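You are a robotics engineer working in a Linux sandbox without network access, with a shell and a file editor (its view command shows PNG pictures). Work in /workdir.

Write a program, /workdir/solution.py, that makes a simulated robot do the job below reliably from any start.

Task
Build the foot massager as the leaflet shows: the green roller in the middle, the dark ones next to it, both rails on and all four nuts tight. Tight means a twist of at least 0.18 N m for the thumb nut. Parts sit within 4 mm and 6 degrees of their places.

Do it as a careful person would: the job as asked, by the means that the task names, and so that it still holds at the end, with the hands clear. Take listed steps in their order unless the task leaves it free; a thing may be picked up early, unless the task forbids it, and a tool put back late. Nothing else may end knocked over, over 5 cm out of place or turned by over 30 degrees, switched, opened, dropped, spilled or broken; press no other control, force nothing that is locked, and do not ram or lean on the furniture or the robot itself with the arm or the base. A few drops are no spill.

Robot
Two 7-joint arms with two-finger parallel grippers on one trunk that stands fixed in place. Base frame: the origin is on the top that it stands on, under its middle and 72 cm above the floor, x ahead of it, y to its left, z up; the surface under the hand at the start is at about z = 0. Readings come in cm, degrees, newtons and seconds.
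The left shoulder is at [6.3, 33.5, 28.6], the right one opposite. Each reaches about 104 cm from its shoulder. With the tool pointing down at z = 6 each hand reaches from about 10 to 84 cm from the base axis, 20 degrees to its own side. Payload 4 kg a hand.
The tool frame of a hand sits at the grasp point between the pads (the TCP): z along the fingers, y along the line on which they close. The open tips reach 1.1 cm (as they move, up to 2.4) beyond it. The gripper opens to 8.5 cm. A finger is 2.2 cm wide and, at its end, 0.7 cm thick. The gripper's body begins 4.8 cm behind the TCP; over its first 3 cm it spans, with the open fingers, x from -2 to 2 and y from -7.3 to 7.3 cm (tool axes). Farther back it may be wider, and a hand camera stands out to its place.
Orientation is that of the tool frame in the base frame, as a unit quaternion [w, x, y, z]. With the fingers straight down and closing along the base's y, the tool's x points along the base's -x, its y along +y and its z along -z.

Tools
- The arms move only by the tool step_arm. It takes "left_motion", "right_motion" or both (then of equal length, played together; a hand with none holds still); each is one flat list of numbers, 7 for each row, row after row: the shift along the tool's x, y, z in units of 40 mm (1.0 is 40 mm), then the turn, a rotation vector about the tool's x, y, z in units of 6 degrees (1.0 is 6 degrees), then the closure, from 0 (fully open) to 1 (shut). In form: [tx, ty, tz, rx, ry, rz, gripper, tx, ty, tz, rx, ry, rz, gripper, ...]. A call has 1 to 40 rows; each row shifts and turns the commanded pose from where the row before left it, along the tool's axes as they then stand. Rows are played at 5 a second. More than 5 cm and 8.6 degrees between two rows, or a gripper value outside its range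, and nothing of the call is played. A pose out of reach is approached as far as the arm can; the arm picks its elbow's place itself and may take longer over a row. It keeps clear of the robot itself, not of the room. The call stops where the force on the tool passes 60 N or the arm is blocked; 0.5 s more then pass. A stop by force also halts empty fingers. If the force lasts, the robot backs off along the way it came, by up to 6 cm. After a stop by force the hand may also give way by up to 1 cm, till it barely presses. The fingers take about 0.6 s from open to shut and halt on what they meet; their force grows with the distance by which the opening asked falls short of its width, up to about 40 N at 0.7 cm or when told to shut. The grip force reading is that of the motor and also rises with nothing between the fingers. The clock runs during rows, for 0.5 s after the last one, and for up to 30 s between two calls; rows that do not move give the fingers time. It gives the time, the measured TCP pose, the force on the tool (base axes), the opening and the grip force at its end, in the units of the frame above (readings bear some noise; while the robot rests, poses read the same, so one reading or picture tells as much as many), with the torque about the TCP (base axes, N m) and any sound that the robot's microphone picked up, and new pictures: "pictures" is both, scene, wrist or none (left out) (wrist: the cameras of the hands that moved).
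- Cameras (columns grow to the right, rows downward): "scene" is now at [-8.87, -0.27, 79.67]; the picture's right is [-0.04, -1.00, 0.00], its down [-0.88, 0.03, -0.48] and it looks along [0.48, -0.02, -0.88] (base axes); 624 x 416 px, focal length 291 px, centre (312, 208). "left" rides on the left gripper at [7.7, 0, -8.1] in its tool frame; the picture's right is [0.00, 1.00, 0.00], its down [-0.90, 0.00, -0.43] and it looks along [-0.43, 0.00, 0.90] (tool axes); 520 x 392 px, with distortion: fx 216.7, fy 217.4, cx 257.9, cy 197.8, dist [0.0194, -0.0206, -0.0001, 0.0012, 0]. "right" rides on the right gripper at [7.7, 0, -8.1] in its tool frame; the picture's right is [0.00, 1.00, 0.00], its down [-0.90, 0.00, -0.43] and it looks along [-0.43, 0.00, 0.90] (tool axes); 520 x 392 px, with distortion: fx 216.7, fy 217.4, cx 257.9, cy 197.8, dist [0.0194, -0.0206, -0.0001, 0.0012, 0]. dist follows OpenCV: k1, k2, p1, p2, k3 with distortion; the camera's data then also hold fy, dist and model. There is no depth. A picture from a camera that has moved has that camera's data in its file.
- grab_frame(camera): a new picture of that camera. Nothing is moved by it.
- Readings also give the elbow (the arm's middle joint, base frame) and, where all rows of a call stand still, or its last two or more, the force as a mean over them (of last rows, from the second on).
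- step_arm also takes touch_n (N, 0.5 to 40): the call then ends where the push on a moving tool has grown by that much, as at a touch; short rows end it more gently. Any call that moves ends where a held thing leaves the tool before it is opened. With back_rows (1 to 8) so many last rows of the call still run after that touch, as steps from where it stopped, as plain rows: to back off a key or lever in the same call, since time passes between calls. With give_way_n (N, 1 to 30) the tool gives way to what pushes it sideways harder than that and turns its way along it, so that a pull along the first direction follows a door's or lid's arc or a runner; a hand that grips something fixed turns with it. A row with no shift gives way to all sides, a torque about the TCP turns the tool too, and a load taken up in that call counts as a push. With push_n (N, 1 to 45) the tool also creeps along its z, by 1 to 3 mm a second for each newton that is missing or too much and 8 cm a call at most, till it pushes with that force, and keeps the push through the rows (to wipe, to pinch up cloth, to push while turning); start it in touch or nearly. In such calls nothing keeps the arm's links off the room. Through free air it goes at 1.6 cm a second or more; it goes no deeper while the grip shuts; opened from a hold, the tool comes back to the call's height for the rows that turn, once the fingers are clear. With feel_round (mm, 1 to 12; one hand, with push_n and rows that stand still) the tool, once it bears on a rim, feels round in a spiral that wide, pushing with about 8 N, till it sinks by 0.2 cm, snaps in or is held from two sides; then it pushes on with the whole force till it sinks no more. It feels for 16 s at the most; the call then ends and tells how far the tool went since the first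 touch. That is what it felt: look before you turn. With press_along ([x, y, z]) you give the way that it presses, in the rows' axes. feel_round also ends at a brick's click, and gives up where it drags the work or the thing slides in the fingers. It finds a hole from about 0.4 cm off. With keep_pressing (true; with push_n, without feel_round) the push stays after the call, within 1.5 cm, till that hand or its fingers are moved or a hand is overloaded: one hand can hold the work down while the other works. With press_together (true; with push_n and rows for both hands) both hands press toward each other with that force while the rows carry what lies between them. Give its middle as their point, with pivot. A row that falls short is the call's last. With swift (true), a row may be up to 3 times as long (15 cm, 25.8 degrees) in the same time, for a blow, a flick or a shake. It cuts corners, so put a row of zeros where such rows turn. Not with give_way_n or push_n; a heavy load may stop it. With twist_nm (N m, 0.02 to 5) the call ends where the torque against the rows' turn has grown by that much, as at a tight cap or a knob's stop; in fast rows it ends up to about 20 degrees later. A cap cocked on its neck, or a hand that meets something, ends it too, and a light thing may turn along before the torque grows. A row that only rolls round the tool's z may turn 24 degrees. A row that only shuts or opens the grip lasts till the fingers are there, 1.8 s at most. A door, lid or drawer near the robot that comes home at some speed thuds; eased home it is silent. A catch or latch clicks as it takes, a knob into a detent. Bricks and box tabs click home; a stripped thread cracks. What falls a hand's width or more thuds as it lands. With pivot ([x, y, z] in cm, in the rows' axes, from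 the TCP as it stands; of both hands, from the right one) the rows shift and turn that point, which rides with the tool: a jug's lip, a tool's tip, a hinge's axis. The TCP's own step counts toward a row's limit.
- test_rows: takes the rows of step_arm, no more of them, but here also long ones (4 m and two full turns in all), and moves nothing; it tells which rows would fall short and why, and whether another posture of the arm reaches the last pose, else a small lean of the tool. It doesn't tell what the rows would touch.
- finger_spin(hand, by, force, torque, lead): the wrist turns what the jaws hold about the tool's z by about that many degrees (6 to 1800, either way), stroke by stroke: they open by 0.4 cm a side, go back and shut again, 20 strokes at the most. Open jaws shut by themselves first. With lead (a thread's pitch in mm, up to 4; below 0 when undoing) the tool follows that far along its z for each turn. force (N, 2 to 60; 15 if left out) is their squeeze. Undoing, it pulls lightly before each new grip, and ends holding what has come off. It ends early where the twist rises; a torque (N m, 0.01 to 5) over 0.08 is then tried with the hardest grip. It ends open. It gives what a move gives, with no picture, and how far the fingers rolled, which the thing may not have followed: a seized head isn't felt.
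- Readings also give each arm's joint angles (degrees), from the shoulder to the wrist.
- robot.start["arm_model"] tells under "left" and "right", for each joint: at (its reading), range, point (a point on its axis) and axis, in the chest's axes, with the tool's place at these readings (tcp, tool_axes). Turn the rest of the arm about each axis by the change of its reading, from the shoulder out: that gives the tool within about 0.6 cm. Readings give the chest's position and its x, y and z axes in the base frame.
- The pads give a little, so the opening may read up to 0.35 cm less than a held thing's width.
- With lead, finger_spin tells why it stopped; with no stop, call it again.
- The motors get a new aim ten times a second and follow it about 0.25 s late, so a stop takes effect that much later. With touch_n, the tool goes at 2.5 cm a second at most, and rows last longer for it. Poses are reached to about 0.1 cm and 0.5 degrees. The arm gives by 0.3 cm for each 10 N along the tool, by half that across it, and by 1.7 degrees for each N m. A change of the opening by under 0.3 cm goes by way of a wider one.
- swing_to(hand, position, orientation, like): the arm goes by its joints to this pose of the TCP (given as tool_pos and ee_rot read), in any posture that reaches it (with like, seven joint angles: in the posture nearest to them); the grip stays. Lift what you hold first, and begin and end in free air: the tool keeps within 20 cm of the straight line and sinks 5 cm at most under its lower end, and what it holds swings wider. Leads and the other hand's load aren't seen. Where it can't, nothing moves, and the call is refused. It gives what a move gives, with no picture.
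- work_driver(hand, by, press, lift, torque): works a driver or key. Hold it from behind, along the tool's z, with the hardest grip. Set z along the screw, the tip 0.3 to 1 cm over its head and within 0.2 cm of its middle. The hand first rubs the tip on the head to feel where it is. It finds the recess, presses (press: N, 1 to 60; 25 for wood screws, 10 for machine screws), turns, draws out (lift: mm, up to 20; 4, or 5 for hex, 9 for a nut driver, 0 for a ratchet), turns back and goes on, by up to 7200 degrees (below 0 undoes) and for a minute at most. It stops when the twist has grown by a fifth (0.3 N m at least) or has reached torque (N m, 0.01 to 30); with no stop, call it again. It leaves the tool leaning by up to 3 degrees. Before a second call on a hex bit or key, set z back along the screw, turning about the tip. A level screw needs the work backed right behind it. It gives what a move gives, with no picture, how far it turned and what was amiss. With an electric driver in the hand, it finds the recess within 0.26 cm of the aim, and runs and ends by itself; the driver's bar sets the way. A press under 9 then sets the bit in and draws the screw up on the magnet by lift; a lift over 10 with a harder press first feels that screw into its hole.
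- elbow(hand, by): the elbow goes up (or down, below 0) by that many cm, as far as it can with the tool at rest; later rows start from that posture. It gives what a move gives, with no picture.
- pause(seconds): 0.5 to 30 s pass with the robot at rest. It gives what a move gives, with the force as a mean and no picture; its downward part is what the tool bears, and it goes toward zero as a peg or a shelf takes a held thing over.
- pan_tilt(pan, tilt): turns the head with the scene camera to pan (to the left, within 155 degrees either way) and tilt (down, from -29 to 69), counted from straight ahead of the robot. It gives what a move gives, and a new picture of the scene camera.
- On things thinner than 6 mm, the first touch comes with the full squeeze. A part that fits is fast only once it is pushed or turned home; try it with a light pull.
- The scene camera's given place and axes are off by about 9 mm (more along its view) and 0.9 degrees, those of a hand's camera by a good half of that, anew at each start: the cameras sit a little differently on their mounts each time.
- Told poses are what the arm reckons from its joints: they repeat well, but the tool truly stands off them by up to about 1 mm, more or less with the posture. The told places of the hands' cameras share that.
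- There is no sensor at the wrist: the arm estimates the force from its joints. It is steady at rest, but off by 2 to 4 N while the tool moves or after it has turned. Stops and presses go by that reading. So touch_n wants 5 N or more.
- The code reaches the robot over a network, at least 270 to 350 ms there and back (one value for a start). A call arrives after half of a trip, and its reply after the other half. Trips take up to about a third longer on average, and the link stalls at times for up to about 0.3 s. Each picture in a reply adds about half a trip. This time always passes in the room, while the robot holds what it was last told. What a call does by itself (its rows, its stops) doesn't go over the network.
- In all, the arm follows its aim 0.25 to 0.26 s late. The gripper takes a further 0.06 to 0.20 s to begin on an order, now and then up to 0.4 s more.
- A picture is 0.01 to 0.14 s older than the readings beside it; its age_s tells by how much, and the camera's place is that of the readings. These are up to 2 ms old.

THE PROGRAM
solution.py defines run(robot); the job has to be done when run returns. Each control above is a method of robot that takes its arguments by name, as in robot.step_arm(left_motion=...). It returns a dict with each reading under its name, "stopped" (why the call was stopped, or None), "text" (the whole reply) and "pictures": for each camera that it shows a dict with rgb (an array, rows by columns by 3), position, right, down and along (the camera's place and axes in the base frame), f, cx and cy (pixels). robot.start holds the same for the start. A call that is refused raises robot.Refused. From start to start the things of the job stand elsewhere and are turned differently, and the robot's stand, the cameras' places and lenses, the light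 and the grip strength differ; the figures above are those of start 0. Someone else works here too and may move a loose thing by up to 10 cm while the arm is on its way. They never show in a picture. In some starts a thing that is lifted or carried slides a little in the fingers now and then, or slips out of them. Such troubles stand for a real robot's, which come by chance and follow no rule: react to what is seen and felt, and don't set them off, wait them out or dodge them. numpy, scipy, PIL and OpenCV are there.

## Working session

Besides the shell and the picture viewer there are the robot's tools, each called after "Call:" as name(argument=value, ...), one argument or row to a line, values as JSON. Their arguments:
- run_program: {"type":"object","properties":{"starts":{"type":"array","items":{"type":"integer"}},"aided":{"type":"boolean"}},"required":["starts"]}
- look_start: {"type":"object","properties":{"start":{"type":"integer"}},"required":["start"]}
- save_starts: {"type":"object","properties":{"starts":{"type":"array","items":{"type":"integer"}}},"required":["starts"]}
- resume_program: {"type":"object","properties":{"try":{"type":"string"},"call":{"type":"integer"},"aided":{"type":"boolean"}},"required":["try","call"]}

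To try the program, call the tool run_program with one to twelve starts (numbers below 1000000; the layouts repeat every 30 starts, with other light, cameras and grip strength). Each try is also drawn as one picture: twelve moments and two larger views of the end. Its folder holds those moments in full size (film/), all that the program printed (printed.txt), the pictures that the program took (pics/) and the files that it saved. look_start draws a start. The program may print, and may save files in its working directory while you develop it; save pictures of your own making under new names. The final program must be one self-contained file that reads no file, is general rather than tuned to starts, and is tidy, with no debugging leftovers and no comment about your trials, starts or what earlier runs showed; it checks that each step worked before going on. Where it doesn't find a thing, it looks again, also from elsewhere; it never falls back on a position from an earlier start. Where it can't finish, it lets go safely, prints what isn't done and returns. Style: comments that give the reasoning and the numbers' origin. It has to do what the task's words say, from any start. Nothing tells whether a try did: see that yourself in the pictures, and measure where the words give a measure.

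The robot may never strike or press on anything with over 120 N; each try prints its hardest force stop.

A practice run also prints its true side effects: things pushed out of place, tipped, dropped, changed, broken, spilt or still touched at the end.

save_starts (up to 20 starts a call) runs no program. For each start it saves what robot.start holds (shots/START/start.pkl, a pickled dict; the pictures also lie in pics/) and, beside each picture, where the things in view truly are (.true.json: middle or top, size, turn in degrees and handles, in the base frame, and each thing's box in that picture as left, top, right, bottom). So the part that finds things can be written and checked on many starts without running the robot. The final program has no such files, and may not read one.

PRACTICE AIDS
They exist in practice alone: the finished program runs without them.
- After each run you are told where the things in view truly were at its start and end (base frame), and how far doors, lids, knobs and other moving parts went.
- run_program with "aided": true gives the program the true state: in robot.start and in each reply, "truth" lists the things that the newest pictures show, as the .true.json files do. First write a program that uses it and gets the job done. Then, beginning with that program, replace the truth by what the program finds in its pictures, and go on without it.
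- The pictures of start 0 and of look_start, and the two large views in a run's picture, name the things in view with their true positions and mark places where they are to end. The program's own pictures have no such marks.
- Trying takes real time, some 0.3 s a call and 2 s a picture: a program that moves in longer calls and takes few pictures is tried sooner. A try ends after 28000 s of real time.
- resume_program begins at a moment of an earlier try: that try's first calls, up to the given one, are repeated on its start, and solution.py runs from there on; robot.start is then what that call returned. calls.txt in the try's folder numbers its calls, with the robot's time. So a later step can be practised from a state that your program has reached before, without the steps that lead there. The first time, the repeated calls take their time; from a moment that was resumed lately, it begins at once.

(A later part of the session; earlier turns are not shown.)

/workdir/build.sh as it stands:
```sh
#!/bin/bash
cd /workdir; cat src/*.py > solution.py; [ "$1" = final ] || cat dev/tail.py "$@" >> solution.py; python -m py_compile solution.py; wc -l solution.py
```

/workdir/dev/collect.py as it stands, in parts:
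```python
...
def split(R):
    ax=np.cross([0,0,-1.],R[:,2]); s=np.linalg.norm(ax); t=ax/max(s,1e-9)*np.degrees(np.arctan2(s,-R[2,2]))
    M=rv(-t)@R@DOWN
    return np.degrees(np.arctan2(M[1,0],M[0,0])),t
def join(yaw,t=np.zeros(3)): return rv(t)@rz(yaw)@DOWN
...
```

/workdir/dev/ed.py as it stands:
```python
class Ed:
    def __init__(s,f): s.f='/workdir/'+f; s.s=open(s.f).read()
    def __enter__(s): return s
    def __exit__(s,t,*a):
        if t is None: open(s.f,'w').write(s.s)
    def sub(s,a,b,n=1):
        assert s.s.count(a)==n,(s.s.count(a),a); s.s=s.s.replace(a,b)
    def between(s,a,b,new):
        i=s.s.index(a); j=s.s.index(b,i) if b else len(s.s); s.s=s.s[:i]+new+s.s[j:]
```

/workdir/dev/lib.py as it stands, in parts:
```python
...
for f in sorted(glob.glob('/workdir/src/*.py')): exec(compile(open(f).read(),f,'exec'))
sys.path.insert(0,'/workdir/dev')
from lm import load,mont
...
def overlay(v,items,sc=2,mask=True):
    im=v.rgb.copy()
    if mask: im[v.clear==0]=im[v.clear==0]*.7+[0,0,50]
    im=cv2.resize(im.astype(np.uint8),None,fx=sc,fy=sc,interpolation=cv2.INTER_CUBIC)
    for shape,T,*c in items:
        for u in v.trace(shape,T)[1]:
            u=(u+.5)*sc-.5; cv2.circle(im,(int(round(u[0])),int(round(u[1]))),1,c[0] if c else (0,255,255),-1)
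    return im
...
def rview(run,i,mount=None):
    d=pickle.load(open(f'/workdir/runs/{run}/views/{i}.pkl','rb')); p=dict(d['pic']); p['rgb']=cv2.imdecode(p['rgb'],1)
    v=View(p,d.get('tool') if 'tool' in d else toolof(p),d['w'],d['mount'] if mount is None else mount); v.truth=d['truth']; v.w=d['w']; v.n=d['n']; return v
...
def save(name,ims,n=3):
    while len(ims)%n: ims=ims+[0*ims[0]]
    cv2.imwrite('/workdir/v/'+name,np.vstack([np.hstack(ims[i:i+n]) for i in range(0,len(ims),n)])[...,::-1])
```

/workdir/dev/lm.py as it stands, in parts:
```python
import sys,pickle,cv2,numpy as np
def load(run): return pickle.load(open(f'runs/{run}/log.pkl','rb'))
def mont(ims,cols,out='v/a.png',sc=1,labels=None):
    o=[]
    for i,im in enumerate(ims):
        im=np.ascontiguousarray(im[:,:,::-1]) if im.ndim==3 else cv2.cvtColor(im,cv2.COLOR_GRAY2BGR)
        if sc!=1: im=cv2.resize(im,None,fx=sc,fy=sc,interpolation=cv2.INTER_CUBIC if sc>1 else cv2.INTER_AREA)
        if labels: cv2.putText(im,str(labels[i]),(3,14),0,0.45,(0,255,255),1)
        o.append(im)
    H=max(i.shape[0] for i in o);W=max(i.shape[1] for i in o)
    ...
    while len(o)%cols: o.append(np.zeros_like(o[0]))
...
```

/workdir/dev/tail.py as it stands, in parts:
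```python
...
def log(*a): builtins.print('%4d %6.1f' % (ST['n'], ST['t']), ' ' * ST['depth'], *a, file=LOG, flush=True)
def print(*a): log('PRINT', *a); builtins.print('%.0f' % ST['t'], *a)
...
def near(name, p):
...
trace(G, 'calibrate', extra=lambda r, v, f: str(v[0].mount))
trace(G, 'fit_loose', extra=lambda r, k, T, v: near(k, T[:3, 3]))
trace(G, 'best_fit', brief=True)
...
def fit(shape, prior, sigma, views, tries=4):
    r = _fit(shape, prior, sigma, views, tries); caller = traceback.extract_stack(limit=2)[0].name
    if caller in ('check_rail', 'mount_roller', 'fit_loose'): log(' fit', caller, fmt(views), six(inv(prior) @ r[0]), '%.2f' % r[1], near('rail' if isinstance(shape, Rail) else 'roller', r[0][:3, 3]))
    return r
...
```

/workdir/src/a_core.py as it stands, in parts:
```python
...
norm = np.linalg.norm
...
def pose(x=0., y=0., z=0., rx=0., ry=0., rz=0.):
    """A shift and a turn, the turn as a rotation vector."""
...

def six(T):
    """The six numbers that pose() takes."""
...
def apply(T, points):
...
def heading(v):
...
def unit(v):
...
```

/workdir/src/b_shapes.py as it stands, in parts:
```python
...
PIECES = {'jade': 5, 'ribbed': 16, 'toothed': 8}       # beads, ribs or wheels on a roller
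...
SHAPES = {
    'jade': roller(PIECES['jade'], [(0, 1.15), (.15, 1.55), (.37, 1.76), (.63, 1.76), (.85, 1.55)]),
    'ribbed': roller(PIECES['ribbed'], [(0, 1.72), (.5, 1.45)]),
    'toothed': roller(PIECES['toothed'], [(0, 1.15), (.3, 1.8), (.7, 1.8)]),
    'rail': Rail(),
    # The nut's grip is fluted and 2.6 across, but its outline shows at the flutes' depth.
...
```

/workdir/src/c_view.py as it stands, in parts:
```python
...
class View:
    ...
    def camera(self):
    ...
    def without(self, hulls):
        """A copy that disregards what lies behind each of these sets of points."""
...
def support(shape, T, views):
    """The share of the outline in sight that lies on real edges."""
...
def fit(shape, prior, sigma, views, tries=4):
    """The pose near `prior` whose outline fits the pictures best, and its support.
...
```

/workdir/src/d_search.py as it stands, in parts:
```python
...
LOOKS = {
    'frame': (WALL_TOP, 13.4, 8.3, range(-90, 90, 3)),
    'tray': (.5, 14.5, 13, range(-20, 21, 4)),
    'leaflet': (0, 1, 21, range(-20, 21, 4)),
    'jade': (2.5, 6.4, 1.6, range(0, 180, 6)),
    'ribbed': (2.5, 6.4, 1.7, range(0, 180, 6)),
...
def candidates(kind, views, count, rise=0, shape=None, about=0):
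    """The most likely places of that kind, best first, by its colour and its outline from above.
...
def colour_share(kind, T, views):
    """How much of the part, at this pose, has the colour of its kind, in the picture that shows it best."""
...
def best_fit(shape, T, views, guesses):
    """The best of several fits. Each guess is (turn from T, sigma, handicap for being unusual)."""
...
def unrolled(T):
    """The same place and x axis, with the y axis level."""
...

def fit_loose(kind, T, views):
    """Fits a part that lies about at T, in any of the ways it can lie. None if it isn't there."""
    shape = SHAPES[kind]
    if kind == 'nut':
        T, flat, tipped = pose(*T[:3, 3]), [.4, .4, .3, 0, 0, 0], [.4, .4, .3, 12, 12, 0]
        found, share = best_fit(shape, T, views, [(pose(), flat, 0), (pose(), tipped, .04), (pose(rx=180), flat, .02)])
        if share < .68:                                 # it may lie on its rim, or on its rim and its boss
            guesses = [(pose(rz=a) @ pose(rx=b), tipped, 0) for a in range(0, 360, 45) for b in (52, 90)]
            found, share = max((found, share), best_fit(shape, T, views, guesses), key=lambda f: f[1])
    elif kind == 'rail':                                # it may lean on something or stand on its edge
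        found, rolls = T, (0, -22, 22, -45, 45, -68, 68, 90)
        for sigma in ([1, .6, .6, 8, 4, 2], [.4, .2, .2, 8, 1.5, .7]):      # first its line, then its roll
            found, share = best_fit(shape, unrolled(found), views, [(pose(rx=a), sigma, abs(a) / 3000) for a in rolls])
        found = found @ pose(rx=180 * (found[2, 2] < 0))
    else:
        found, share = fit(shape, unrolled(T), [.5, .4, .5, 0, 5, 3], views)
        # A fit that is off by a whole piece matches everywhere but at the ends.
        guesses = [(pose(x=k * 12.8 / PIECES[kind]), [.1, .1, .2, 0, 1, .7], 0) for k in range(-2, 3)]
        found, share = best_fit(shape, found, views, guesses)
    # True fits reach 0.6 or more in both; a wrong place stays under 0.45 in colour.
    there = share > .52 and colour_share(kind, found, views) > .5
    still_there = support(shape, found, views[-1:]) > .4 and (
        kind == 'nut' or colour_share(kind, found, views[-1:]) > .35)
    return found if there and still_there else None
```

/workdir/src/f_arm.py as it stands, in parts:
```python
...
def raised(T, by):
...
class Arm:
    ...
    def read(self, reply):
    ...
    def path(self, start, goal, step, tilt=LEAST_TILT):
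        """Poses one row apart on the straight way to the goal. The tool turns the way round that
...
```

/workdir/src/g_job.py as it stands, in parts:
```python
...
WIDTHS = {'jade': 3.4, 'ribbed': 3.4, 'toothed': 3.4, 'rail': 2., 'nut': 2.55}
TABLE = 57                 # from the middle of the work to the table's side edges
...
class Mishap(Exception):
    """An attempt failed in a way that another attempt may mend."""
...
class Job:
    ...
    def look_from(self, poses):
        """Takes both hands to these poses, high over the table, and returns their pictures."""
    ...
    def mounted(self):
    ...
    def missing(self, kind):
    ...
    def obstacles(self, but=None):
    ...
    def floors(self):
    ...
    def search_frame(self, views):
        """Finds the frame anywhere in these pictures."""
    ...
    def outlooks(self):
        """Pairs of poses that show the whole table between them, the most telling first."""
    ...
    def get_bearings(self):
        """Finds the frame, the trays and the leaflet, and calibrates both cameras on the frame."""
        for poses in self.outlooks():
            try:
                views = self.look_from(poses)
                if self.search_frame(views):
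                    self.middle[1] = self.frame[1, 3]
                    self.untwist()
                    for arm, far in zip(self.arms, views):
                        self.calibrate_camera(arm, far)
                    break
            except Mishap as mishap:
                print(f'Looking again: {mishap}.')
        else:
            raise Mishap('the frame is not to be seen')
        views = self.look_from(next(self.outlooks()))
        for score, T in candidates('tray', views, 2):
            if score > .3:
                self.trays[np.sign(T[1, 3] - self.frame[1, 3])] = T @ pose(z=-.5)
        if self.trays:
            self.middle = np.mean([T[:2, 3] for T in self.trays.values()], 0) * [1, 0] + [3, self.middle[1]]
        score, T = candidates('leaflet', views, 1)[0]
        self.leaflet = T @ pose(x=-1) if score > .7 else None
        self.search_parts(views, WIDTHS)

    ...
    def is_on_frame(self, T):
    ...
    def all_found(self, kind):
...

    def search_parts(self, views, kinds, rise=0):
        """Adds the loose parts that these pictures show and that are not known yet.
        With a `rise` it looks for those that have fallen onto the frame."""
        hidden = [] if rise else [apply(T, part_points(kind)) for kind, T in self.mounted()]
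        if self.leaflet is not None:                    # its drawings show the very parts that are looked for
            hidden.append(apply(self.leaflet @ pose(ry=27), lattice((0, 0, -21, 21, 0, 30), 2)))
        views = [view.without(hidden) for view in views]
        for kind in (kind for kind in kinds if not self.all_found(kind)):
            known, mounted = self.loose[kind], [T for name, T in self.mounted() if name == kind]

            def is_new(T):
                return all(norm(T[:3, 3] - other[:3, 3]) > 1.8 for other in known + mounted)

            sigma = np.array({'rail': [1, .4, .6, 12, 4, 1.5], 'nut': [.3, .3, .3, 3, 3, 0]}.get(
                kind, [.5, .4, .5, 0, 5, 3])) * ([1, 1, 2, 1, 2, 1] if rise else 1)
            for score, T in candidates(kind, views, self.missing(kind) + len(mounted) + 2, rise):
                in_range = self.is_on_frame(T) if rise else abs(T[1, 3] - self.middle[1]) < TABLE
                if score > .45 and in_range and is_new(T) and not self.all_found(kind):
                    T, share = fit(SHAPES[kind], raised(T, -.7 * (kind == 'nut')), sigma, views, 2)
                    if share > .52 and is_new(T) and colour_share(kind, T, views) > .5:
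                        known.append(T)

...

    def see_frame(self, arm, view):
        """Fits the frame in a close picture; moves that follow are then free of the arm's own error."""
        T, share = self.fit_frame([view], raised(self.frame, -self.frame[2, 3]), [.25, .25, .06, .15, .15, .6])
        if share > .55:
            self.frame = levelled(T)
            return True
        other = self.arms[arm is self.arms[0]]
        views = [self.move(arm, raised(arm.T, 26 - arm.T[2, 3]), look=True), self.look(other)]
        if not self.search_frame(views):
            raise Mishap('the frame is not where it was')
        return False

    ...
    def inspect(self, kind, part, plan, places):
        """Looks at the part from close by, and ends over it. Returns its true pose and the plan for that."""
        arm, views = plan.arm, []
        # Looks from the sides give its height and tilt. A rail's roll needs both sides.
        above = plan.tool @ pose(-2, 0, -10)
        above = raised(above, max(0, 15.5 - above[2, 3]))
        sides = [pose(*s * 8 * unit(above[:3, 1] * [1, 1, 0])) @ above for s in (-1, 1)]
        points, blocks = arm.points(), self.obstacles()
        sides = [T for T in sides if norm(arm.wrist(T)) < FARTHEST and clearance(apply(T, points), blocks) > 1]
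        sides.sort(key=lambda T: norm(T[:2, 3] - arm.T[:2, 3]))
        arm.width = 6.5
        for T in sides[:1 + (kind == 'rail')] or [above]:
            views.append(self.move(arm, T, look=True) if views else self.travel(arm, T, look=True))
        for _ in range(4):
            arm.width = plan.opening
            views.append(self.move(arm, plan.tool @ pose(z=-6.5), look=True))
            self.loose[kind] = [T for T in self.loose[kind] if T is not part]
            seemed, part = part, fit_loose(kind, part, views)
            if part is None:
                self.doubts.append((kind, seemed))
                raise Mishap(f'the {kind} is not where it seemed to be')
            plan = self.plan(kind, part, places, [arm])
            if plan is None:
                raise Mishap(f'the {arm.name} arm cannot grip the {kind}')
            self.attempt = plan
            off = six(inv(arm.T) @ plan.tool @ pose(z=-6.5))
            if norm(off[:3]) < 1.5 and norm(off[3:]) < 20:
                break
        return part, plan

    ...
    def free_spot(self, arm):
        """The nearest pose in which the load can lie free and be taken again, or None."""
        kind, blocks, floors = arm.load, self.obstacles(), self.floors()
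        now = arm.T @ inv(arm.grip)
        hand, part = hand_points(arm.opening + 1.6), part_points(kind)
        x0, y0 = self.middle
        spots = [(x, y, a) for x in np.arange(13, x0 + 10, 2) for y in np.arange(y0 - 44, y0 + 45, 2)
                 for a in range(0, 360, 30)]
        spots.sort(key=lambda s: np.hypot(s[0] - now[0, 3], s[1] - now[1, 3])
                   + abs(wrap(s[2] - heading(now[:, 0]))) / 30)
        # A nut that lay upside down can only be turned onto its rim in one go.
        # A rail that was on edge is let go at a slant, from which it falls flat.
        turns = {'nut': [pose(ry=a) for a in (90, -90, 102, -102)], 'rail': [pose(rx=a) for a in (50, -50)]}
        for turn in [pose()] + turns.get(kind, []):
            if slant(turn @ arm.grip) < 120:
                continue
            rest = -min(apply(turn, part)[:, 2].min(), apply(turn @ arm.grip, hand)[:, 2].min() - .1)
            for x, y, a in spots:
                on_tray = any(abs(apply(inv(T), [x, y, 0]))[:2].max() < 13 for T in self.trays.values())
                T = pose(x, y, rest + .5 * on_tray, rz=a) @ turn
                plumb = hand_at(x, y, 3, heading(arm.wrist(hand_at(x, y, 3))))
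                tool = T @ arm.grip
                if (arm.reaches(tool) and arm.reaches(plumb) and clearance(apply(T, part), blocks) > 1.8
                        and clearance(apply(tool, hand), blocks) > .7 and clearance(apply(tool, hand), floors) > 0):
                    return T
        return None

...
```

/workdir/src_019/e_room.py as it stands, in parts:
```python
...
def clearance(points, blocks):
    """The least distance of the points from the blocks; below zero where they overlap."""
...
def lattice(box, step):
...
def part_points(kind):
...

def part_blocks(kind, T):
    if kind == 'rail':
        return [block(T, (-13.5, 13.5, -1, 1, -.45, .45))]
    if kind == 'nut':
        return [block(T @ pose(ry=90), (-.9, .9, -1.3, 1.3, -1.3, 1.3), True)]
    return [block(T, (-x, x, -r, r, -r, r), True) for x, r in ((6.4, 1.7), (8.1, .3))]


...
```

```bash
cd /workdir && cat > /tmp/e.py <<'E'
import sys; sys.path.insert(0,'/workdir/dev')
from ed import Ed
with Ed('src/d_search.py') as e:
    e.between("def fit_loose(kind, T, views):",None,'''def fit_anyhow(kind, T, views):
    """Fits a part that looks as if it lay at T. One that has fallen may lie higher or lean, so
    unless the fit is good, its ends are also tried at other heights along their lines of sight."""
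    shape, long = SHAPES[kind], LOOKS[kind][1]
    sigma = {'rail': [1, .4, .6, 12, 4, 1.5], 'nut': [.3, .3, .3, 3, 3, 0]}.get(kind, [.5, .4, .5, 0, 5, 3])
    fits = [fit(shape, T, sigma, views, 2)]
    if fits[0][1] < .75 and colour_share(kind, T, views) > .35:
        eye = min((view.camera[:3, 3] for view in views), key=lambda eye: norm(eye - T[:3, 3]))
        rays = apply(T, [[-long, 0, 0], [long, 0, 0]]) - eye
        for heights in np.arange(1.4, 7)[:, None] if kind == 'nut' else itertools.product((1.5, 5, 8.5), repeat=2):
            a, b = eye + rays * ((heights - eye[2]) / rays[:, 2])[:, None]
            guess = pose(*(a + b) / 2, rz=heading(b - a)) @ pose(ry=-np.degrees(np.arcsin(unit(b - a)[2])))
            found, share = fit(shape, guess, sigma, views, 1)
            fits.append((found, share - .05))
    return max(fits, key=lambda f: f[1])


def fit_close(kind, T, views):
    """Fits a part that lies about at T, on any of its sides."""
    shape = SHAPES[kind]
    if kind == 'nut':
        T, flat, tipped = pose(*T[:3, 3]), [.4, .4, .3, 0, 0, 0], [.4, .4, .3, 12, 12, 0]
        fits = [best_fit(shape, T, views, [(pose(), flat, 0), (pose(), tipped, .04), (pose(rx=180), flat, .02)])]
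        if fits[0][1] < .68:                            # it may lie on its rim, or on its rim and its boss
            turns = [pose(rz=a) @ pose(rx=b) for a in range(0, 360, 45) for b in (52, 90)]
            fits.append(best_fit(shape, T, views, [(turn, tipped, 0) for turn in turns]))
        return max(fits, key=lambda f: f[1])
    if kind == 'rail':                                  # it may lean on something or stand on its edge
        rolls = (0, -22, 22, -45, 45, -68, 68, 90)
        for sigma in ([1, .6, .6, 8, 4, 2], [.4, .2, .2, 8, 1.5, .7]):      # first its line, then its roll
            T, share = best_fit(shape, unrolled(T), views, [(pose(rx=a), sigma, abs(a) / 3000) for a in rolls])
        return T @ pose(rx=180 * (T[2, 2] < 0)), share
    T, _ = fit(shape, unrolled(T), [.5, .4, .5, 0, 5, 3], views)
    # A fit that is off by a whole piece matches everywhere but at the ends.
    shifts = [pose(x=k * 12.8 / PIECES[kind]) for k in range(-2, 3)]
    return best_fit(shape, T, views, [(shift, [.1, .1, .2, 0, 1, .7], 0) for shift in shifts])


def fit_loose(kind, T, views):
    """The pose of the part that seemed to lie at T, from close pictures. None if it isn't there."""
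    shape = SHAPES[kind]
    found, share = fit_close(kind, T, views)
    if share < .68:
        T, _ = fit_anyhow(kind, pose(*found[:3, 3]) if kind == 'nut' else unrolled(found), views)
        found, share = max((found, share), fit_close(kind, T, views), key=lambda f: f[1])
    # True fits reach 0.6 or more in both, a rail's 0.75; a wrong place stays under 0.45 in colour.
    there = share > (.64 if kind == 'rail' else .52) and colour_share(kind, found, views) > .5
    still_there = support(shape, found, views[-1:]) > .4 and (
        kind == 'nut' or colour_share(kind, found, views[-1:]) > .35)
    return found if there and still_there else None
''')
with Ed('src/g_job.py') as e:
    e.between("    def search_parts(self, views, kinds, rise=0):","    def see_frame(",'''    def sightings(self, kind, views, rise):
        """Where parts of that kind may be, as (support, pose). With a `rise`, those on top of the frame."""
        hidden = [] if rise else [apply(T, part_points(name)) for name, T in self.mounted()]
        if self.leaflet is not None:                    # its drawings show the very parts that are looked for
            hidden.append(apply(self.leaflet @ pose(ry=27), lattice((0, 0, -21, 21, 0, 30), 2)))
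        views = [view.without(hidden) for view in views]
        for score, T in candidates(kind, views, 6 if kind == 'nut' else 4, rise):
            if score > .45 and (self.is_on_frame(T) if rise else abs(T[1, 3] - self.middle[1]) < TABLE):
                T, share = fit_anyhow(kind, raised(T, -.7 * (kind == 'nut')), views)
                if share > .52 and colour_share(kind, T, views) > .5:
                    yield share, T

    def search_parts(self, views, kinds, rises=(0,)):
        """Adds the loose parts that these pictures show and that are not known yet."""
        for kind in (kind for kind in kinds if not self.all_found(kind)):
            alike = (kind, 'ribbed') if kind == 'rail' else (kind,)        # both are red
            found = [sighting for rise in rises for sighting in self.sightings(kind, views, rise)]
            for _, T in sorted(found, key=lambda sighting: -sighting[0]):
                # A part counts only by what the parts known so far do not account for.
                known = [(kind, T) for T in self.loose[kind]] + [part for part in self.mounted() if part[0] in alike]
                rest = [view.without([apply(place, part_points(name)) for name, place in known]) for view in views]
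                apart = all(norm(T[:3, 3] - place[:3, 3]) > 1.8 for _, place in known)
                if apart and colour_share(kind, T, rest) > .5 and not self.all_found(kind):
                    self.loose[kind].append(T)

    def survey(self, kind):
        """Looks the table over afresh, from more and more places, until all parts of that kind are found."""
        self.loose = {name: [] for name in WIDTHS}
        for number, poses in enumerate(self.outlooks()):
            views = self.look_from(poses)
            if number == 0:
                self.search_frame(views)
            self.search_parts(views, [kind], (0, 4) if number in (1, 5) else (0,))     # these show the frame best
            self.search_parts(views, [name for name in WIDTHS if name != kind])
            if self.all_found(kind):
                break
        if not self.loose[kind]:
            raise Mishap(f'no loose {kind} is to be seen')

''')
    e.sub("for x in np.arange(13, x0 + 10, 2)","for x in np.arange(19, x0 + 10, 2)")
E
python /tmp/e.py
cat > /tmp/a.py <<'E'
# replays every search of the aided runs with the present code and compares with the truth
exec(open('/workdir/dev/lib.py').read())
import os,re
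cv2.setNumThreads(1)
runs=[os.path.basename(r) for r in sorted(glob.glob('/workdir/runs/02[01]_start*'))]
for run in runs[int(sys.argv[1])::2]:
    if run[-2:]=='70': continue
    states=sorted(int(f[:-4]) for f in os.listdir(f'/workdir/runs/{run}/state'))
    surveys=[]; cur=None
    for l in open(f'/workdir/runs/{run}/log.txt'):
        m=re.search(r'> survey \[ (\w+)\]',l)
        if m: cur=[m.group(1),int(l.split()[0]),[]]; surveys.append(cur)
        m=re.search(r'search_parts \[ \[v(\d+) v(\d+)\] \]',l)
        if m:
            if cur is None: surveys.append([None,states[0],[m.groups()]])
            else: cur[2].append(m.groups())
    for kind,n,pairs in surveys[:7]:
        st=max(s for s in states if s<=n)
        own,arms=pickle.load(open(f'/workdir/runs/{run}/state/{st}.pkl','rb'))
        j=Job.__new__(Job); j.__dict__.update(own); j.loose={k:[] for k in WIDTHS}; j.doubts=[]; t0=time.process_time()
        for number,pair in enumerate(pairs):
            vs=[rview(run,int(i)) for i in pair]
            if kind: j.search_parts(vs,[kind],(0,4) if number in (1,5) else (0,))
            else: j.search_parts(vs,WIDTHS)
            if not kind or j.all_found(kind): break
        out=''
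        for k in [kind] if kind else WIDTHS:
            tr=[t for t in vs[0].truth if k in t['name'] and 'tray' not in t['name']]
            out+=' %s %d/%d ['%(k,len(j.loose[k]),j.missing(k))+' '.join('%.1f'%min([norm(t['centre']-T[:3,3]) for t in tr]+[99]) for T in j.loose[k])+']'
        print(run[9:],n,'look %d/%d'%(number+1,len(pairs)),'%.0fs'%(time.process_time()-t0),out,flush=True)
E
cp /tmp/a.py dev/replay_search.py
(python /tmp/a.py 0 > /tmp/o0 2>&1 & python /tmp/a.py 1 > /tmp/o1 2>&1; wait); cat /tmp/o0 /tmp/o1
```

```text
64 6 look 1/1 18s  jade 1/1 [0.5] ribbed 2/2 [0.6 0.2] toothed 2/2 [0.2 0.1] rail 2/2 [0.1 0.2] nut 4/4 [0.1 1.3 3.8 0.7]
77 1 look 1/1 21s  jade 1/1 [0.4] ribbed 2/2 [0.6 0.3] toothed 2/2 [0.5 0.4] rail 2/2 [0.2 0.5] nut 3/4 [0.1 3.9 0.2]
77 157 look 2/2 6s  nut 4/4 [3.9 0.2 0.1 0.1]
82 1 look 1/1 18s  jade 1/1 [0.2] ribbed 2/2 [0.2 0.2] toothed 2/2 [0.5 0.4] rail 2/2 [0.2 0.2] nut 2/4 [0.1 2.7]
82 158 look 2/3 4s  nut 4/4 [0.1 3.7 0.2 0.1]
88 1 look 1/1 23s  jade 1/1 [0.7] ribbed 2/2 [0.7 0.6] toothed 1/2 [0.2] rail 2/2 [0.3 0.3] nut 3/4 [0.2 0.2 2.7]
88 53 look 1/1 10s  toothed 2/2 [0.3 1.7]
88 84 look 1/2 12s  toothed 2/2 [0.3 5.0]
69 11 look 1/1 23s  jade 1/1 [0.1] ribbed 2/2 [0.6 1.0] toothed 2/2 [0.2 0.9] rail 2/2 [0.2 0.2] nut 4/4 [0.1 1.5 0.1 0.1]
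69 58 look 1/1 3s  ribbed 1/1 [0.0]
69 115 look 2/2 16s  rail 2/2 [0.9 0.3]
69 173 look 2/2 18s  rail 2/2 [0.1 0.5]
69 181 look 2/2 19s  rail 2/2 [0.1 0.5]
69 188 look 2/2 15s  rail 2/2 [0.7 0.5]
69 255 look 2/2 10s  rail 1/1 [0.1]
72 1 look 1/1 16s  jade 1/1 [0.1] ribbed 2/2 [0.6 0.7] toothed 2/2 [0.2 0.1] rail 2/2 [0.2 0.2] nut 4/4 [0.1 0.1 0.2 0.2]
72 20 look 1/1 6s  jade 1/1 [0.1]
72 25 look 1/2 6s  jade 1/1 [0.2]
72 158 look 2/2 7s  rail 1/1 [0.1]
72 218 look 2/2 6s  nut 2/2 [0.1 0.1]
72 230 look 2/2 7s  nut 2/2 [0.1 0.7]
72 243 look 1/2 3s  nut 2/2 [0.4 2.6]
74 3 look 1/1 20s  jade 1/1 [0.1] ribbed 2/2 [0.2 0.1] toothed 2/2 [0.2 0.4] rail 2/2 [0.0 0.5] nut 4/4 [0.2 0.1 2.4 2.4]
74 53 look 2/2 17s  ribbed 1/1 [2.0]
74 88 look 1/1 8s  toothed 2/2 [0.2 0.2]
74 126 look 2/2 20s  rail 2/2 [0.0 0.1]
74 136 look 1/1 7s  rail 2/2 [0.1 0.0]
74 143 look 1/6 6s  rail 2/2 [0.1 0.0]
74 579 look 2/2 23s  rail 2/2 [0.2 0.1]
78 1 look 1/1 21s  jade 1/1 [0.2] ribbed 2/2 [0.2 0.2] toothed 2/2 [0.4 0.4] rail 2/2 [0.1 0.1] nut 3/4 [0.1 0.1 2.3]
78 20 look 1/1 7s  jade 1/1 [0.6]
78 71 look 1/1 12s  toothed 2/2 [0.2 0.1]
78 115 look 1/1 2s  rail 2/2 [0.9 0.1]
78 186 look 2/2 10s  nut 4/4 [0.1 2.9 3.5 0.1]
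78 230 look 2/2 8s  nut 2/2 [0.1 0.2]
75 1 look 1/1 21s  jade 1/1 [1.3] ribbed 2/2 [0.6 0.6] toothed 2/2 [0.5 0.1] rail 2/2 [0.5 0.1] nut 4/4 [0.1 0.1 0.2 3.8]
79 1 look 1/1 15s  jade 1/1 [0.1] ribbed 2/2 [0.2 0.1] toothed 2/2 [0.4 0.2] rail 2/2 [0.1 0.2] nut 3/4 [0.1 0.3 3.7]
79 157 look 2/2 6s  nut 4/4 [0.1 1.5 5.0 0.2]
79 167 look 2/4 5s  nut 4/4 [0.0 3.8 0.1 0.1]
87 1 look 1/1 20s  jade 1/1 [0.2] ribbed 2/2 [0.8 0.7] toothed 2/2 [0.3 0.1] rail 2/2 [0.7 0.3] nut 3/4 [0.1 0.1 0.1]
87 148 look 1/1 1s  rail 1/1 [1.3]
87 169 look 2/2 3s  nut 4/4 [0.0 3.3 0.1 0.0]
89 11 look 1/1 18s  jade 1/1 [0.3] ribbed 2/2 [0.6 0.6] toothed 2/2 [0.5 0.2] rail 2/2 [0.5 0.3] nut 4/4 [0.2 0.3 0.2 1.3]
73 1 look 1/1 27s  jade 1/1 [0.7] ribbed 2/2 [0.6 1.1] toothed 2/2 [0.3 0.1] rail 2/2 [0.6 0.2] nut 4/4 [0.1 0.1 0.2 2.7]
73 50 look 1/1 4s  ribbed 1/1 [0.1]
73 57 look 1/1 4s  ribbed 1/1 [0.0]
73 62 look 1/2 4s  ribbed 1/1 [0.0]
73 89 look 1/1 9s  toothed 2/2 [0.1 0.4]
73 191 look 2/2 4s  nut 4/4 [0.1 0.1 2.2 0.1]
73 203 look 2/2 5s  nut 4/4 [0.1 0.1 0.1 0.1]
76 2 look 1/1 23s  jade 1/1 [0.2] ribbed 2/2 [0.7 1.0] toothed 2/2 [0.1 0.3] rail 2/2 [0.3 0.2] nut 3/4 [1.3 0.1 0.1]
76 153 look 2/2 8s  nut 4/4 [0.1 1.3 0.1 0.2]
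76 213 look 2/2 4s  nut 1/1 [0.2]
80 11 look 1/1 20s  jade 1/1 [0.2] ribbed 2/2 [0.7 0.8] toothed 2/2 [0.4 0.1] rail 2/2 [0.7 0.1] nut 4/4 [0.1 2.7 0.1 0.1]
80 155 look 2/2 10s  rail 1/1 [0.1]
80 184 look 2/2 5s  nut 4/4 [0.2 0.2 0.1 0.1]
80 228 look 1/1 1s  nut 2/2 [0.2 2.7]
```

```bash
cd /workdir && cat > /tmp/e.py <<'E'
import sys; sys.path.insert(0,'/workdir/dev')
from ed import Ed
with Ed('src/d_search.py') as e:
    e.sub("def fit_anyhow(kind, T, views):","def fit_anyhow(kind, T, views, blocks):")
    e.sub("""    unless the fit is good, its ends are also tried at other heights along their lines of sight.\"\"\"""",
"""    unless the fit is good, its ends are also tried at other heights along their lines of sight.
    Of those fits only such count as rest on the blocks.\"\"\"""")
    e.sub("""            fits.append((found, share - .05))
""","""            if is_borne(kind, found, blocks):
                fits.append((found, share - (.12 if kind == 'nut' else .05)))
""")
    e.sub("def fit_loose(kind, T, views):","def fit_loose(kind, T, views, blocks):")
    e.sub("else unrolled(found), views)","else unrolled(found), views, blocks)")
with Ed('src/e_room.py') as e:
    e.sub("def part_blocks(kind, T):",'''def is_borne(kind, T, blocks):
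    """Whether both halves of a part at T touch the blocks, as far as a picture can tell."""
    points = part_points(kind)
    return all(abs(clearance(apply(T, points[end * points[:, 0] > -1]), blocks)) < .9 for end in (-1, 1))


def part_blocks(kind, T):''')
with Ed('src/g_job.py') as e:
    e.sub("fit_anyhow(kind, raised(T, -.7 * (kind == 'nut')), views)","fit_anyhow(kind, raised(T, -.7 * (kind == 'nut')), views, self.obstacles() + self.floors())")
    e.sub("fit_loose(kind, part, views)","fit_loose(kind, part, views, self.obstacles() + self.floors())")
with Ed('dev/tail.py') as e:
    e.sub("extra=lambda r, k, T, v: near(k, T[:3, 3]))","extra=lambda r, k, T, v, b: near(k, T[:3, 3]), brief=True)")
    e.sub("('check_rail', 'mount_roller', 'fit_loose')","('check_rail', 'mount_roller')")
E
python /tmp/e.py; python - <<'E'
s=open('/workdir/dev/replay_search.py').read()
s=s.replace("st=max(s for s in states if s<=n)","st=max(s for s in states if s<=n) if kind else states[1] if states[0]<6 else states[0]").replace("states[0],[m.groups()]","int(l.split()[0]),[m.groups()]").replace("if kind else states[1] if states[0]<6 else states[0]","if kind else min(s for s in states if s>=n)")
open('/workdir/dev/replay_search.py','w').write(s)
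E
(python dev/replay_search.py 0 > /tmp/o0 2>&1 & python dev/replay_search.py 1 > /tmp/o1 2>&1; wait); cat /tmp/o0 /tmp/o1 | grep "[ []\([1-9][0-9]*\.[0-9]\)[] ]\|Err\| 0/\|[0-3]/4\|1/2 \["
```

```text
77 9 look 1/1 22s  jade 1/1 [0.4] ribbed 2/2 [0.6 0.3] toothed 2/2 [0.5 0.4] rail 2/2 [0.2 0.5] nut 3/4 [0.1 0.1 0.2]
82 10 look 1/1 16s  jade 1/1 [0.2] ribbed 2/2 [0.2 0.2] toothed 2/2 [0.5 0.4] rail 2/2 [0.2 0.2] nut 2/4 [0.1 0.1]
88 11 look 1/1 26s  jade 1/1 [0.7] ribbed 2/2 [0.7 0.6] toothed 1/2 [0.2] rail 2/2 [0.3 0.3] nut 3/4 [0.2 0.2 0.2]
88 53 look 1/1 10s  toothed 2/2 [0.3 1.7]
88 84 look 1/2 11s  toothed 2/2 [0.3 5.0]
69 21 look 1/1 24s  jade 1/1 [0.1] ribbed 2/2 [0.6 1.0] toothed 2/2 [0.2 0.9] rail 2/2 [0.2 0.2] nut 4/4 [0.1 0.1 0.2 0.1]
72 230 look 2/2 9s  nut 2/2 [0.1 1.7]
74 53 look 2/2 17s  ribbed 1/1 [2.0]
78 11 look 1/1 16s  jade 1/1 [0.2] ribbed 2/2 [0.2 0.2] toothed 2/2 [0.4 0.4] rail 2/2 [0.1 0.1] nut 3/4 [0.1 0.1 0.1]
79 11 look 1/1 15s  jade 1/1 [0.1] ribbed 2/2 [0.2 0.1] toothed 2/2 [0.4 0.2] rail 2/2 [0.1 0.2] nut 3/4 [0.1 0.3 0.1]
87 9 look 1/1 20s  jade 1/1 [0.2] ribbed 2/2 [0.8 0.7] toothed 2/2 [0.3 0.1] rail 2/2 [0.7 0.3] nut 3/4 [0.1 0.1 0.1]
87 148 look 1/1 2s  rail 1/1 [1.3]
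73 9 look 1/1 25s  jade 1/1 [0.7] ribbed 2/2 [0.6 1.1] toothed 2/2 [0.3 0.1] rail 2/2 [0.6 0.2] nut 4/4 [0.1 0.1 0.2 0.1]
76 12 look 1/1 23s  jade 1/1 [0.2] ribbed 2/2 [0.7 1.0] toothed 2/2 [0.1 0.3] rail 2/2 [0.3 0.2] nut 3/4 [0.0 0.1 0.1]
```

```bash
cd /workdir && grep -n "survey\|search_parts\|fit_loose \[\|PRINT" runs/020_start88/log.txt | sed -n 2,22p | cut -c1-190; cat > /tmp/a.py <<'E'
exec(open('/workdir/dev/lib.py').read())
import os,re
ims=[]
for run,n,kind,number in (('020_start88',84,'toothed',0),('021_start74',53,'ribbed',1)):
    states=sorted(int(f[:-4]) for f in os.listdir(f'/workdir/runs/{run}/state'))
    pairs=[m.groups() for l in open(f'/workdir/runs/{run}/log.txt') if int(l.split()[0])>n and (m:=re.search(r'search_parts \[ \[v(\d+) v(\d+)\] \]',l))]
    own,arms=pickle.load(open(f'/workdir/runs/{run}/state/{max(s for s in states if s<=n)}.pkl','rb'))
    j=Job.__new__(Job); j.__dict__.update(own); j.loose={k:[] for k in WIDTHS}; j.doubts=[]
    vs=[rview(run,int(i)) for i in pairs[number]]
    print([(t['centre'],t['yaw'],t['tilt']) for t in vs[0].truth if kind in t['name']])
    S_=[(r,s,T) for r in (0,4)[:number+1] for s,T in j.sightings(kind,vs,r)]
    for r,s,T in S_: print(r,'%.2f'%s,six(T))
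    ims+=[overlay(v,[(SHAPES[kind],T,c) for (r,s,T),c in zip(S_,[(0,255,255),(255,255,0),(255,0,255),(0,255,0)])],1.5,False) for v in vs]
save('a.png',ims,2)
E
python /tmp/a.py
```

```text
9:  13   57.5     fit fit_loose [v10 v11] [ 0.4  -0.11  0.68  0.   -0.49 -0.41] 0.78 TRUE [35.0, -28.2, 2.9] y-90.0 t0
10:  13   57.5   fit_loose [jade [v10 v11]] -> <34.98 -28.08 3.05 h-0.2 s0.4> TRUE [35.0, -28.2, 2.9] y-90.0 t0
25:  27   90.2     fit fit_loose [v14 v15] [ 0.27 -0.13  0.66 -0.   -1.03 -0.31] 0.83 TRUE [35.0, 34.4, 2.9] y-90.0 t0
26:  27   90.2   fit_loose [ribbed [v14 v15]] -> <35.03 34.41 2.96 h-0.1 s0.2> TRUE [35.0, 34.4, 2.9] y-90.0 t0
42:  42  123.8     fit fit_loose [v18 v19] [ 0.31  0.01  0.64 -0.    0.94 -0.01] 0.76 TRUE [35.0, 22.0, 2.9] y-90.0 t0
43:  42  123.8   fit_loose [ribbed [v18 v19]] -> <35.01 22.03 3.01 h-0.3 s0.5> TRUE [35.0, 22.0, 2.9] y-90.0 t0
56:  53  146.4   > survey [ toothed] real 188 cpu 18
58:  54  150.7    search_parts [ [v22 v23] ] -> None toothed[<34.90 28.25 2.57 h-0.1 s0.9> <27.90 -15.26 1.86 h178.7 s0.5>] rail[<38.85 -37.72 1.58 h166.1 s8.9> <30.91 41.97 1.37 h0.2 s15.8>
61:  56  180.3     fit fit_loose [v24 v25] [ 0.13  0.04 -0.2  -0.    0.11 -0.63] 0.65 TRUE [26.2, -15.4, 1.7] y-91.0 t79
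62:  56  180.3   fit_loose [toothed [v24 v25]] -> <27.77 -15.30 1.66 h178.1 s0.6> TRUE [26.2, -15.4, 1.7] y-91.0 t79
94:  77  230.4  PRINT Trying again: the toothed roller does not go into its slot.
103:  84  247.3   > survey [ toothed] real 323 cpu 58
105:  85  251.4    search_parts [ [v31 v32] ] -> None toothed[<34.89 28.25 2.58 h0.0 s1.1>] rail[<38.84 -37.73 1.58 h166.2 s8.7> <30.92 41.98 1.37 h0.1 s16.8>] nut[<21.07 31.12 1.43 h0.0 s1.
106:  86  261.3    search_parts [ [v33 v34] ] -> None toothed[<34.89 28.25 2.58 h0.0 s1.1> <16.88 -6.70 2.29 h91.1 s2.0>] rail[<38.84 -37.73 1.58 h166.2 s8.7> <30.92 41.98 1.37 h0.1 s16.8>] 
107:  86  261.3    search_parts [ [v33 v34] [toothed]] -> None toothed[<34.89 28.25 2.58 h0.0 s1.1> <16.88 -6.70 2.29 h91.1 s2.0>] rail[<38.84 -37.73 1.58 h166.2 s8.7> <30.92 41.98 1.37 h0.1
110:  89  282.2     fit fit_loose [v35 v36] [ 0.15 -0.04  0.38  0.   -1.74 -0.33] 0.81 TRUE [35.0, 28.2, 2.9] y-90.0 t0
111:  89  282.2   fit_loose [toothed [v35 v36]] -> <35.05 28.21 2.95 h-0.3 s0.7> TRUE [35.0, 28.2, 2.9] y-90.0 t0
125: 103  330.1     fit fit_loose [v39 v40] [ 0.39  0.76 -0.69 -0.    1.55 -0.44] 0.63 TRUE [16.1, -7.9, 1.7] y1.0 t56
126: 103  330.1   fit_loose [toothed [v39 v40]] -> <16.11 -6.31 1.61 h90.7 s0.4> TRUE [16.1, -7.9, 1.7] y1.0 t56
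128: 104  333.8     fit fit_loose [v39 v40 v41] [-1.61 -0.01  0.01  0.    0.24  0.2 ] 0.70 TRUE [16.1, -7.9, 1.7] y1.0 t56
129: 104  333.8   fit_loose [toothed [v39 v40 v41]] -> <16.13 -7.92 1.60 h90.9 s0.2> TRUE [16.1, -7.9, 1.7] y1.0 t56
[([35.0, 28.2, 2.9], -90.0, 0), ([16.1, -7.9, 1.7], 1.0, 56)]
0 0.87 [34.89 28.25  2.58  0.    1.08  0.04]
0 0.57 [ 19.8   -6.67   4.89  17.63 -33.2   52.61]
[([37.6, 12.9, 5.9], -118.0, 39), ([36.7, 9.8, 4.0], -89.0, 35)]
4 0.63 [36.69  9.88  4.    0.    0.37  0.91]
4 0.52 [ 35.88  13.64   5.29 -30.81   4.41 151.88]
```

View /workdir/v/a.png

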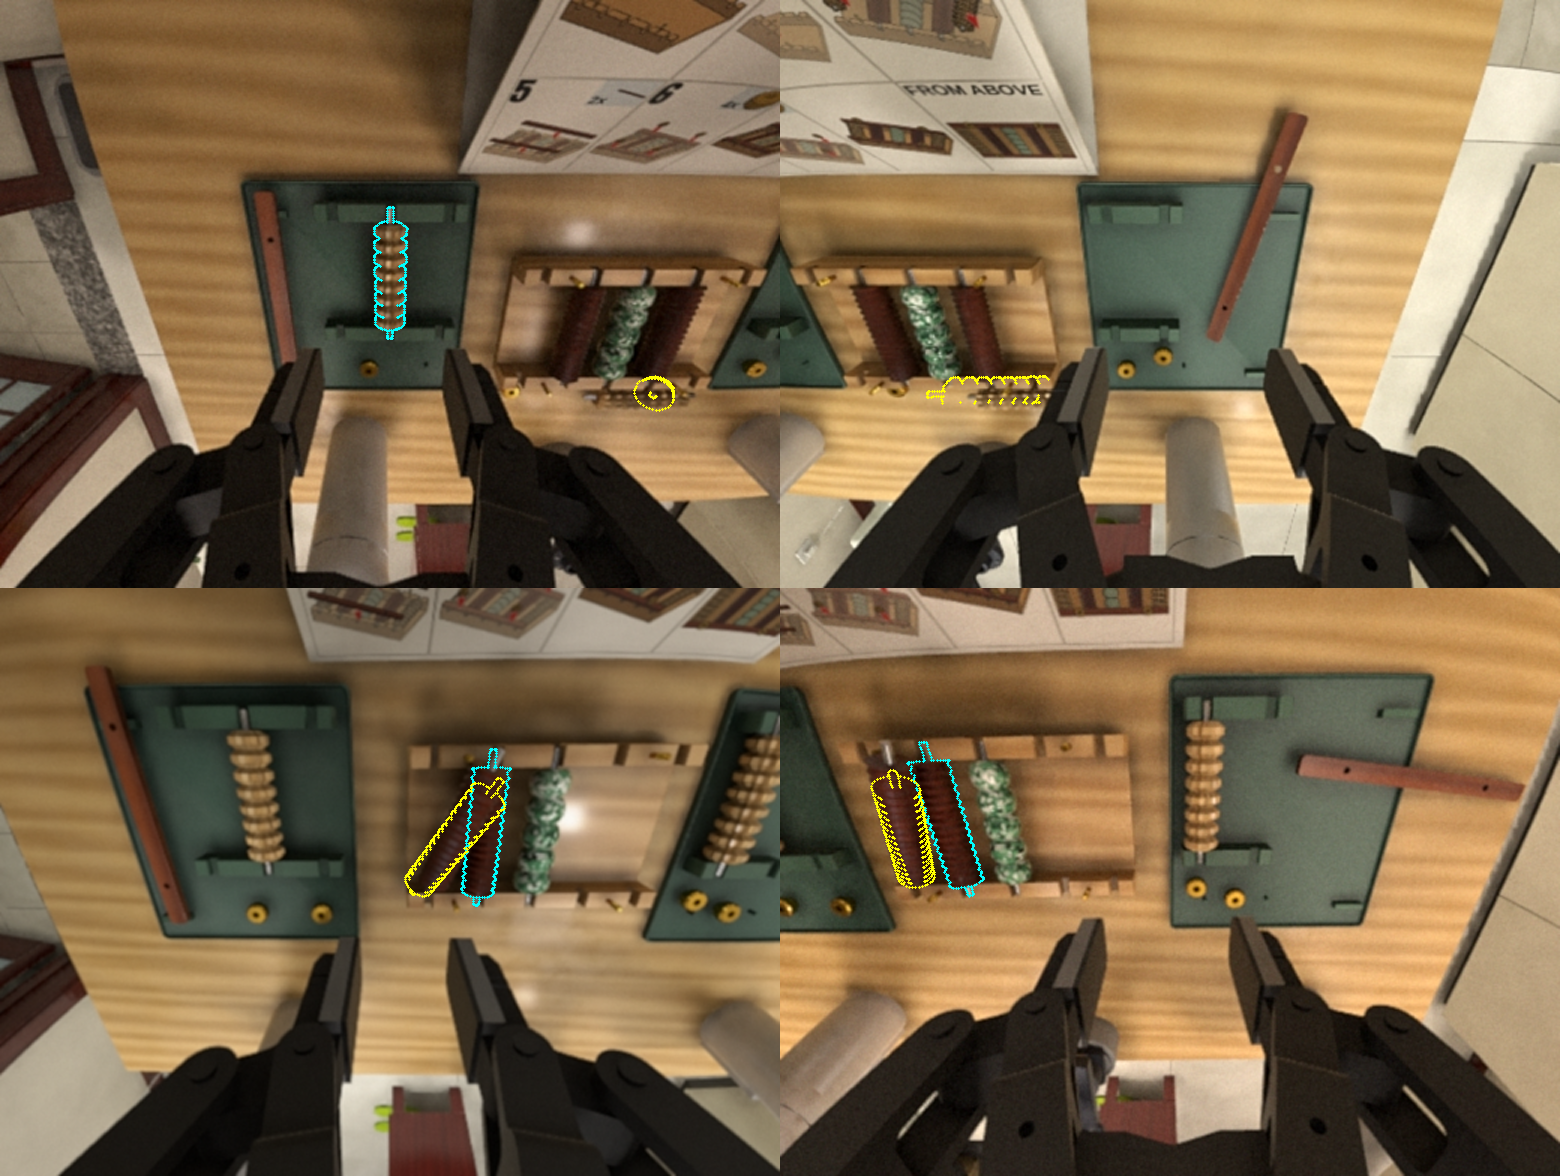

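```bash
cd /workdir && cat > /tmp/e.py <<'E'
import sys; sys.path.insert(0,'/workdir/dev')
from ed import Ed
with Ed('src/d_search.py') as e:
    e.sub("""        for heights in np.arange(1.4, 7)[:, None] if kind == 'nut' else itertools.product((1.5, 5, 8.5), repeat=2):
""","""        levels = np.linspace(1.5, 5.5 + long / 4, 3)    # what leans on the frame ends above it
        for heights in np.arange(1.4, 7)[:, None] if kind == 'nut' else itertools.product(levels, repeat=2):
""")
with Ed('src/g_job.py') as e:
    e.sub("""            except Mishap as mishap:
                print(f'Trying again: {mishap}.')""","""            except (Mishap, self.robot.Refused) as mishap:
                print(f'Trying again: {mishap}.')""")
E
python /tmp/e.py; ./build.sh
```

```text
1696 solution.py
```

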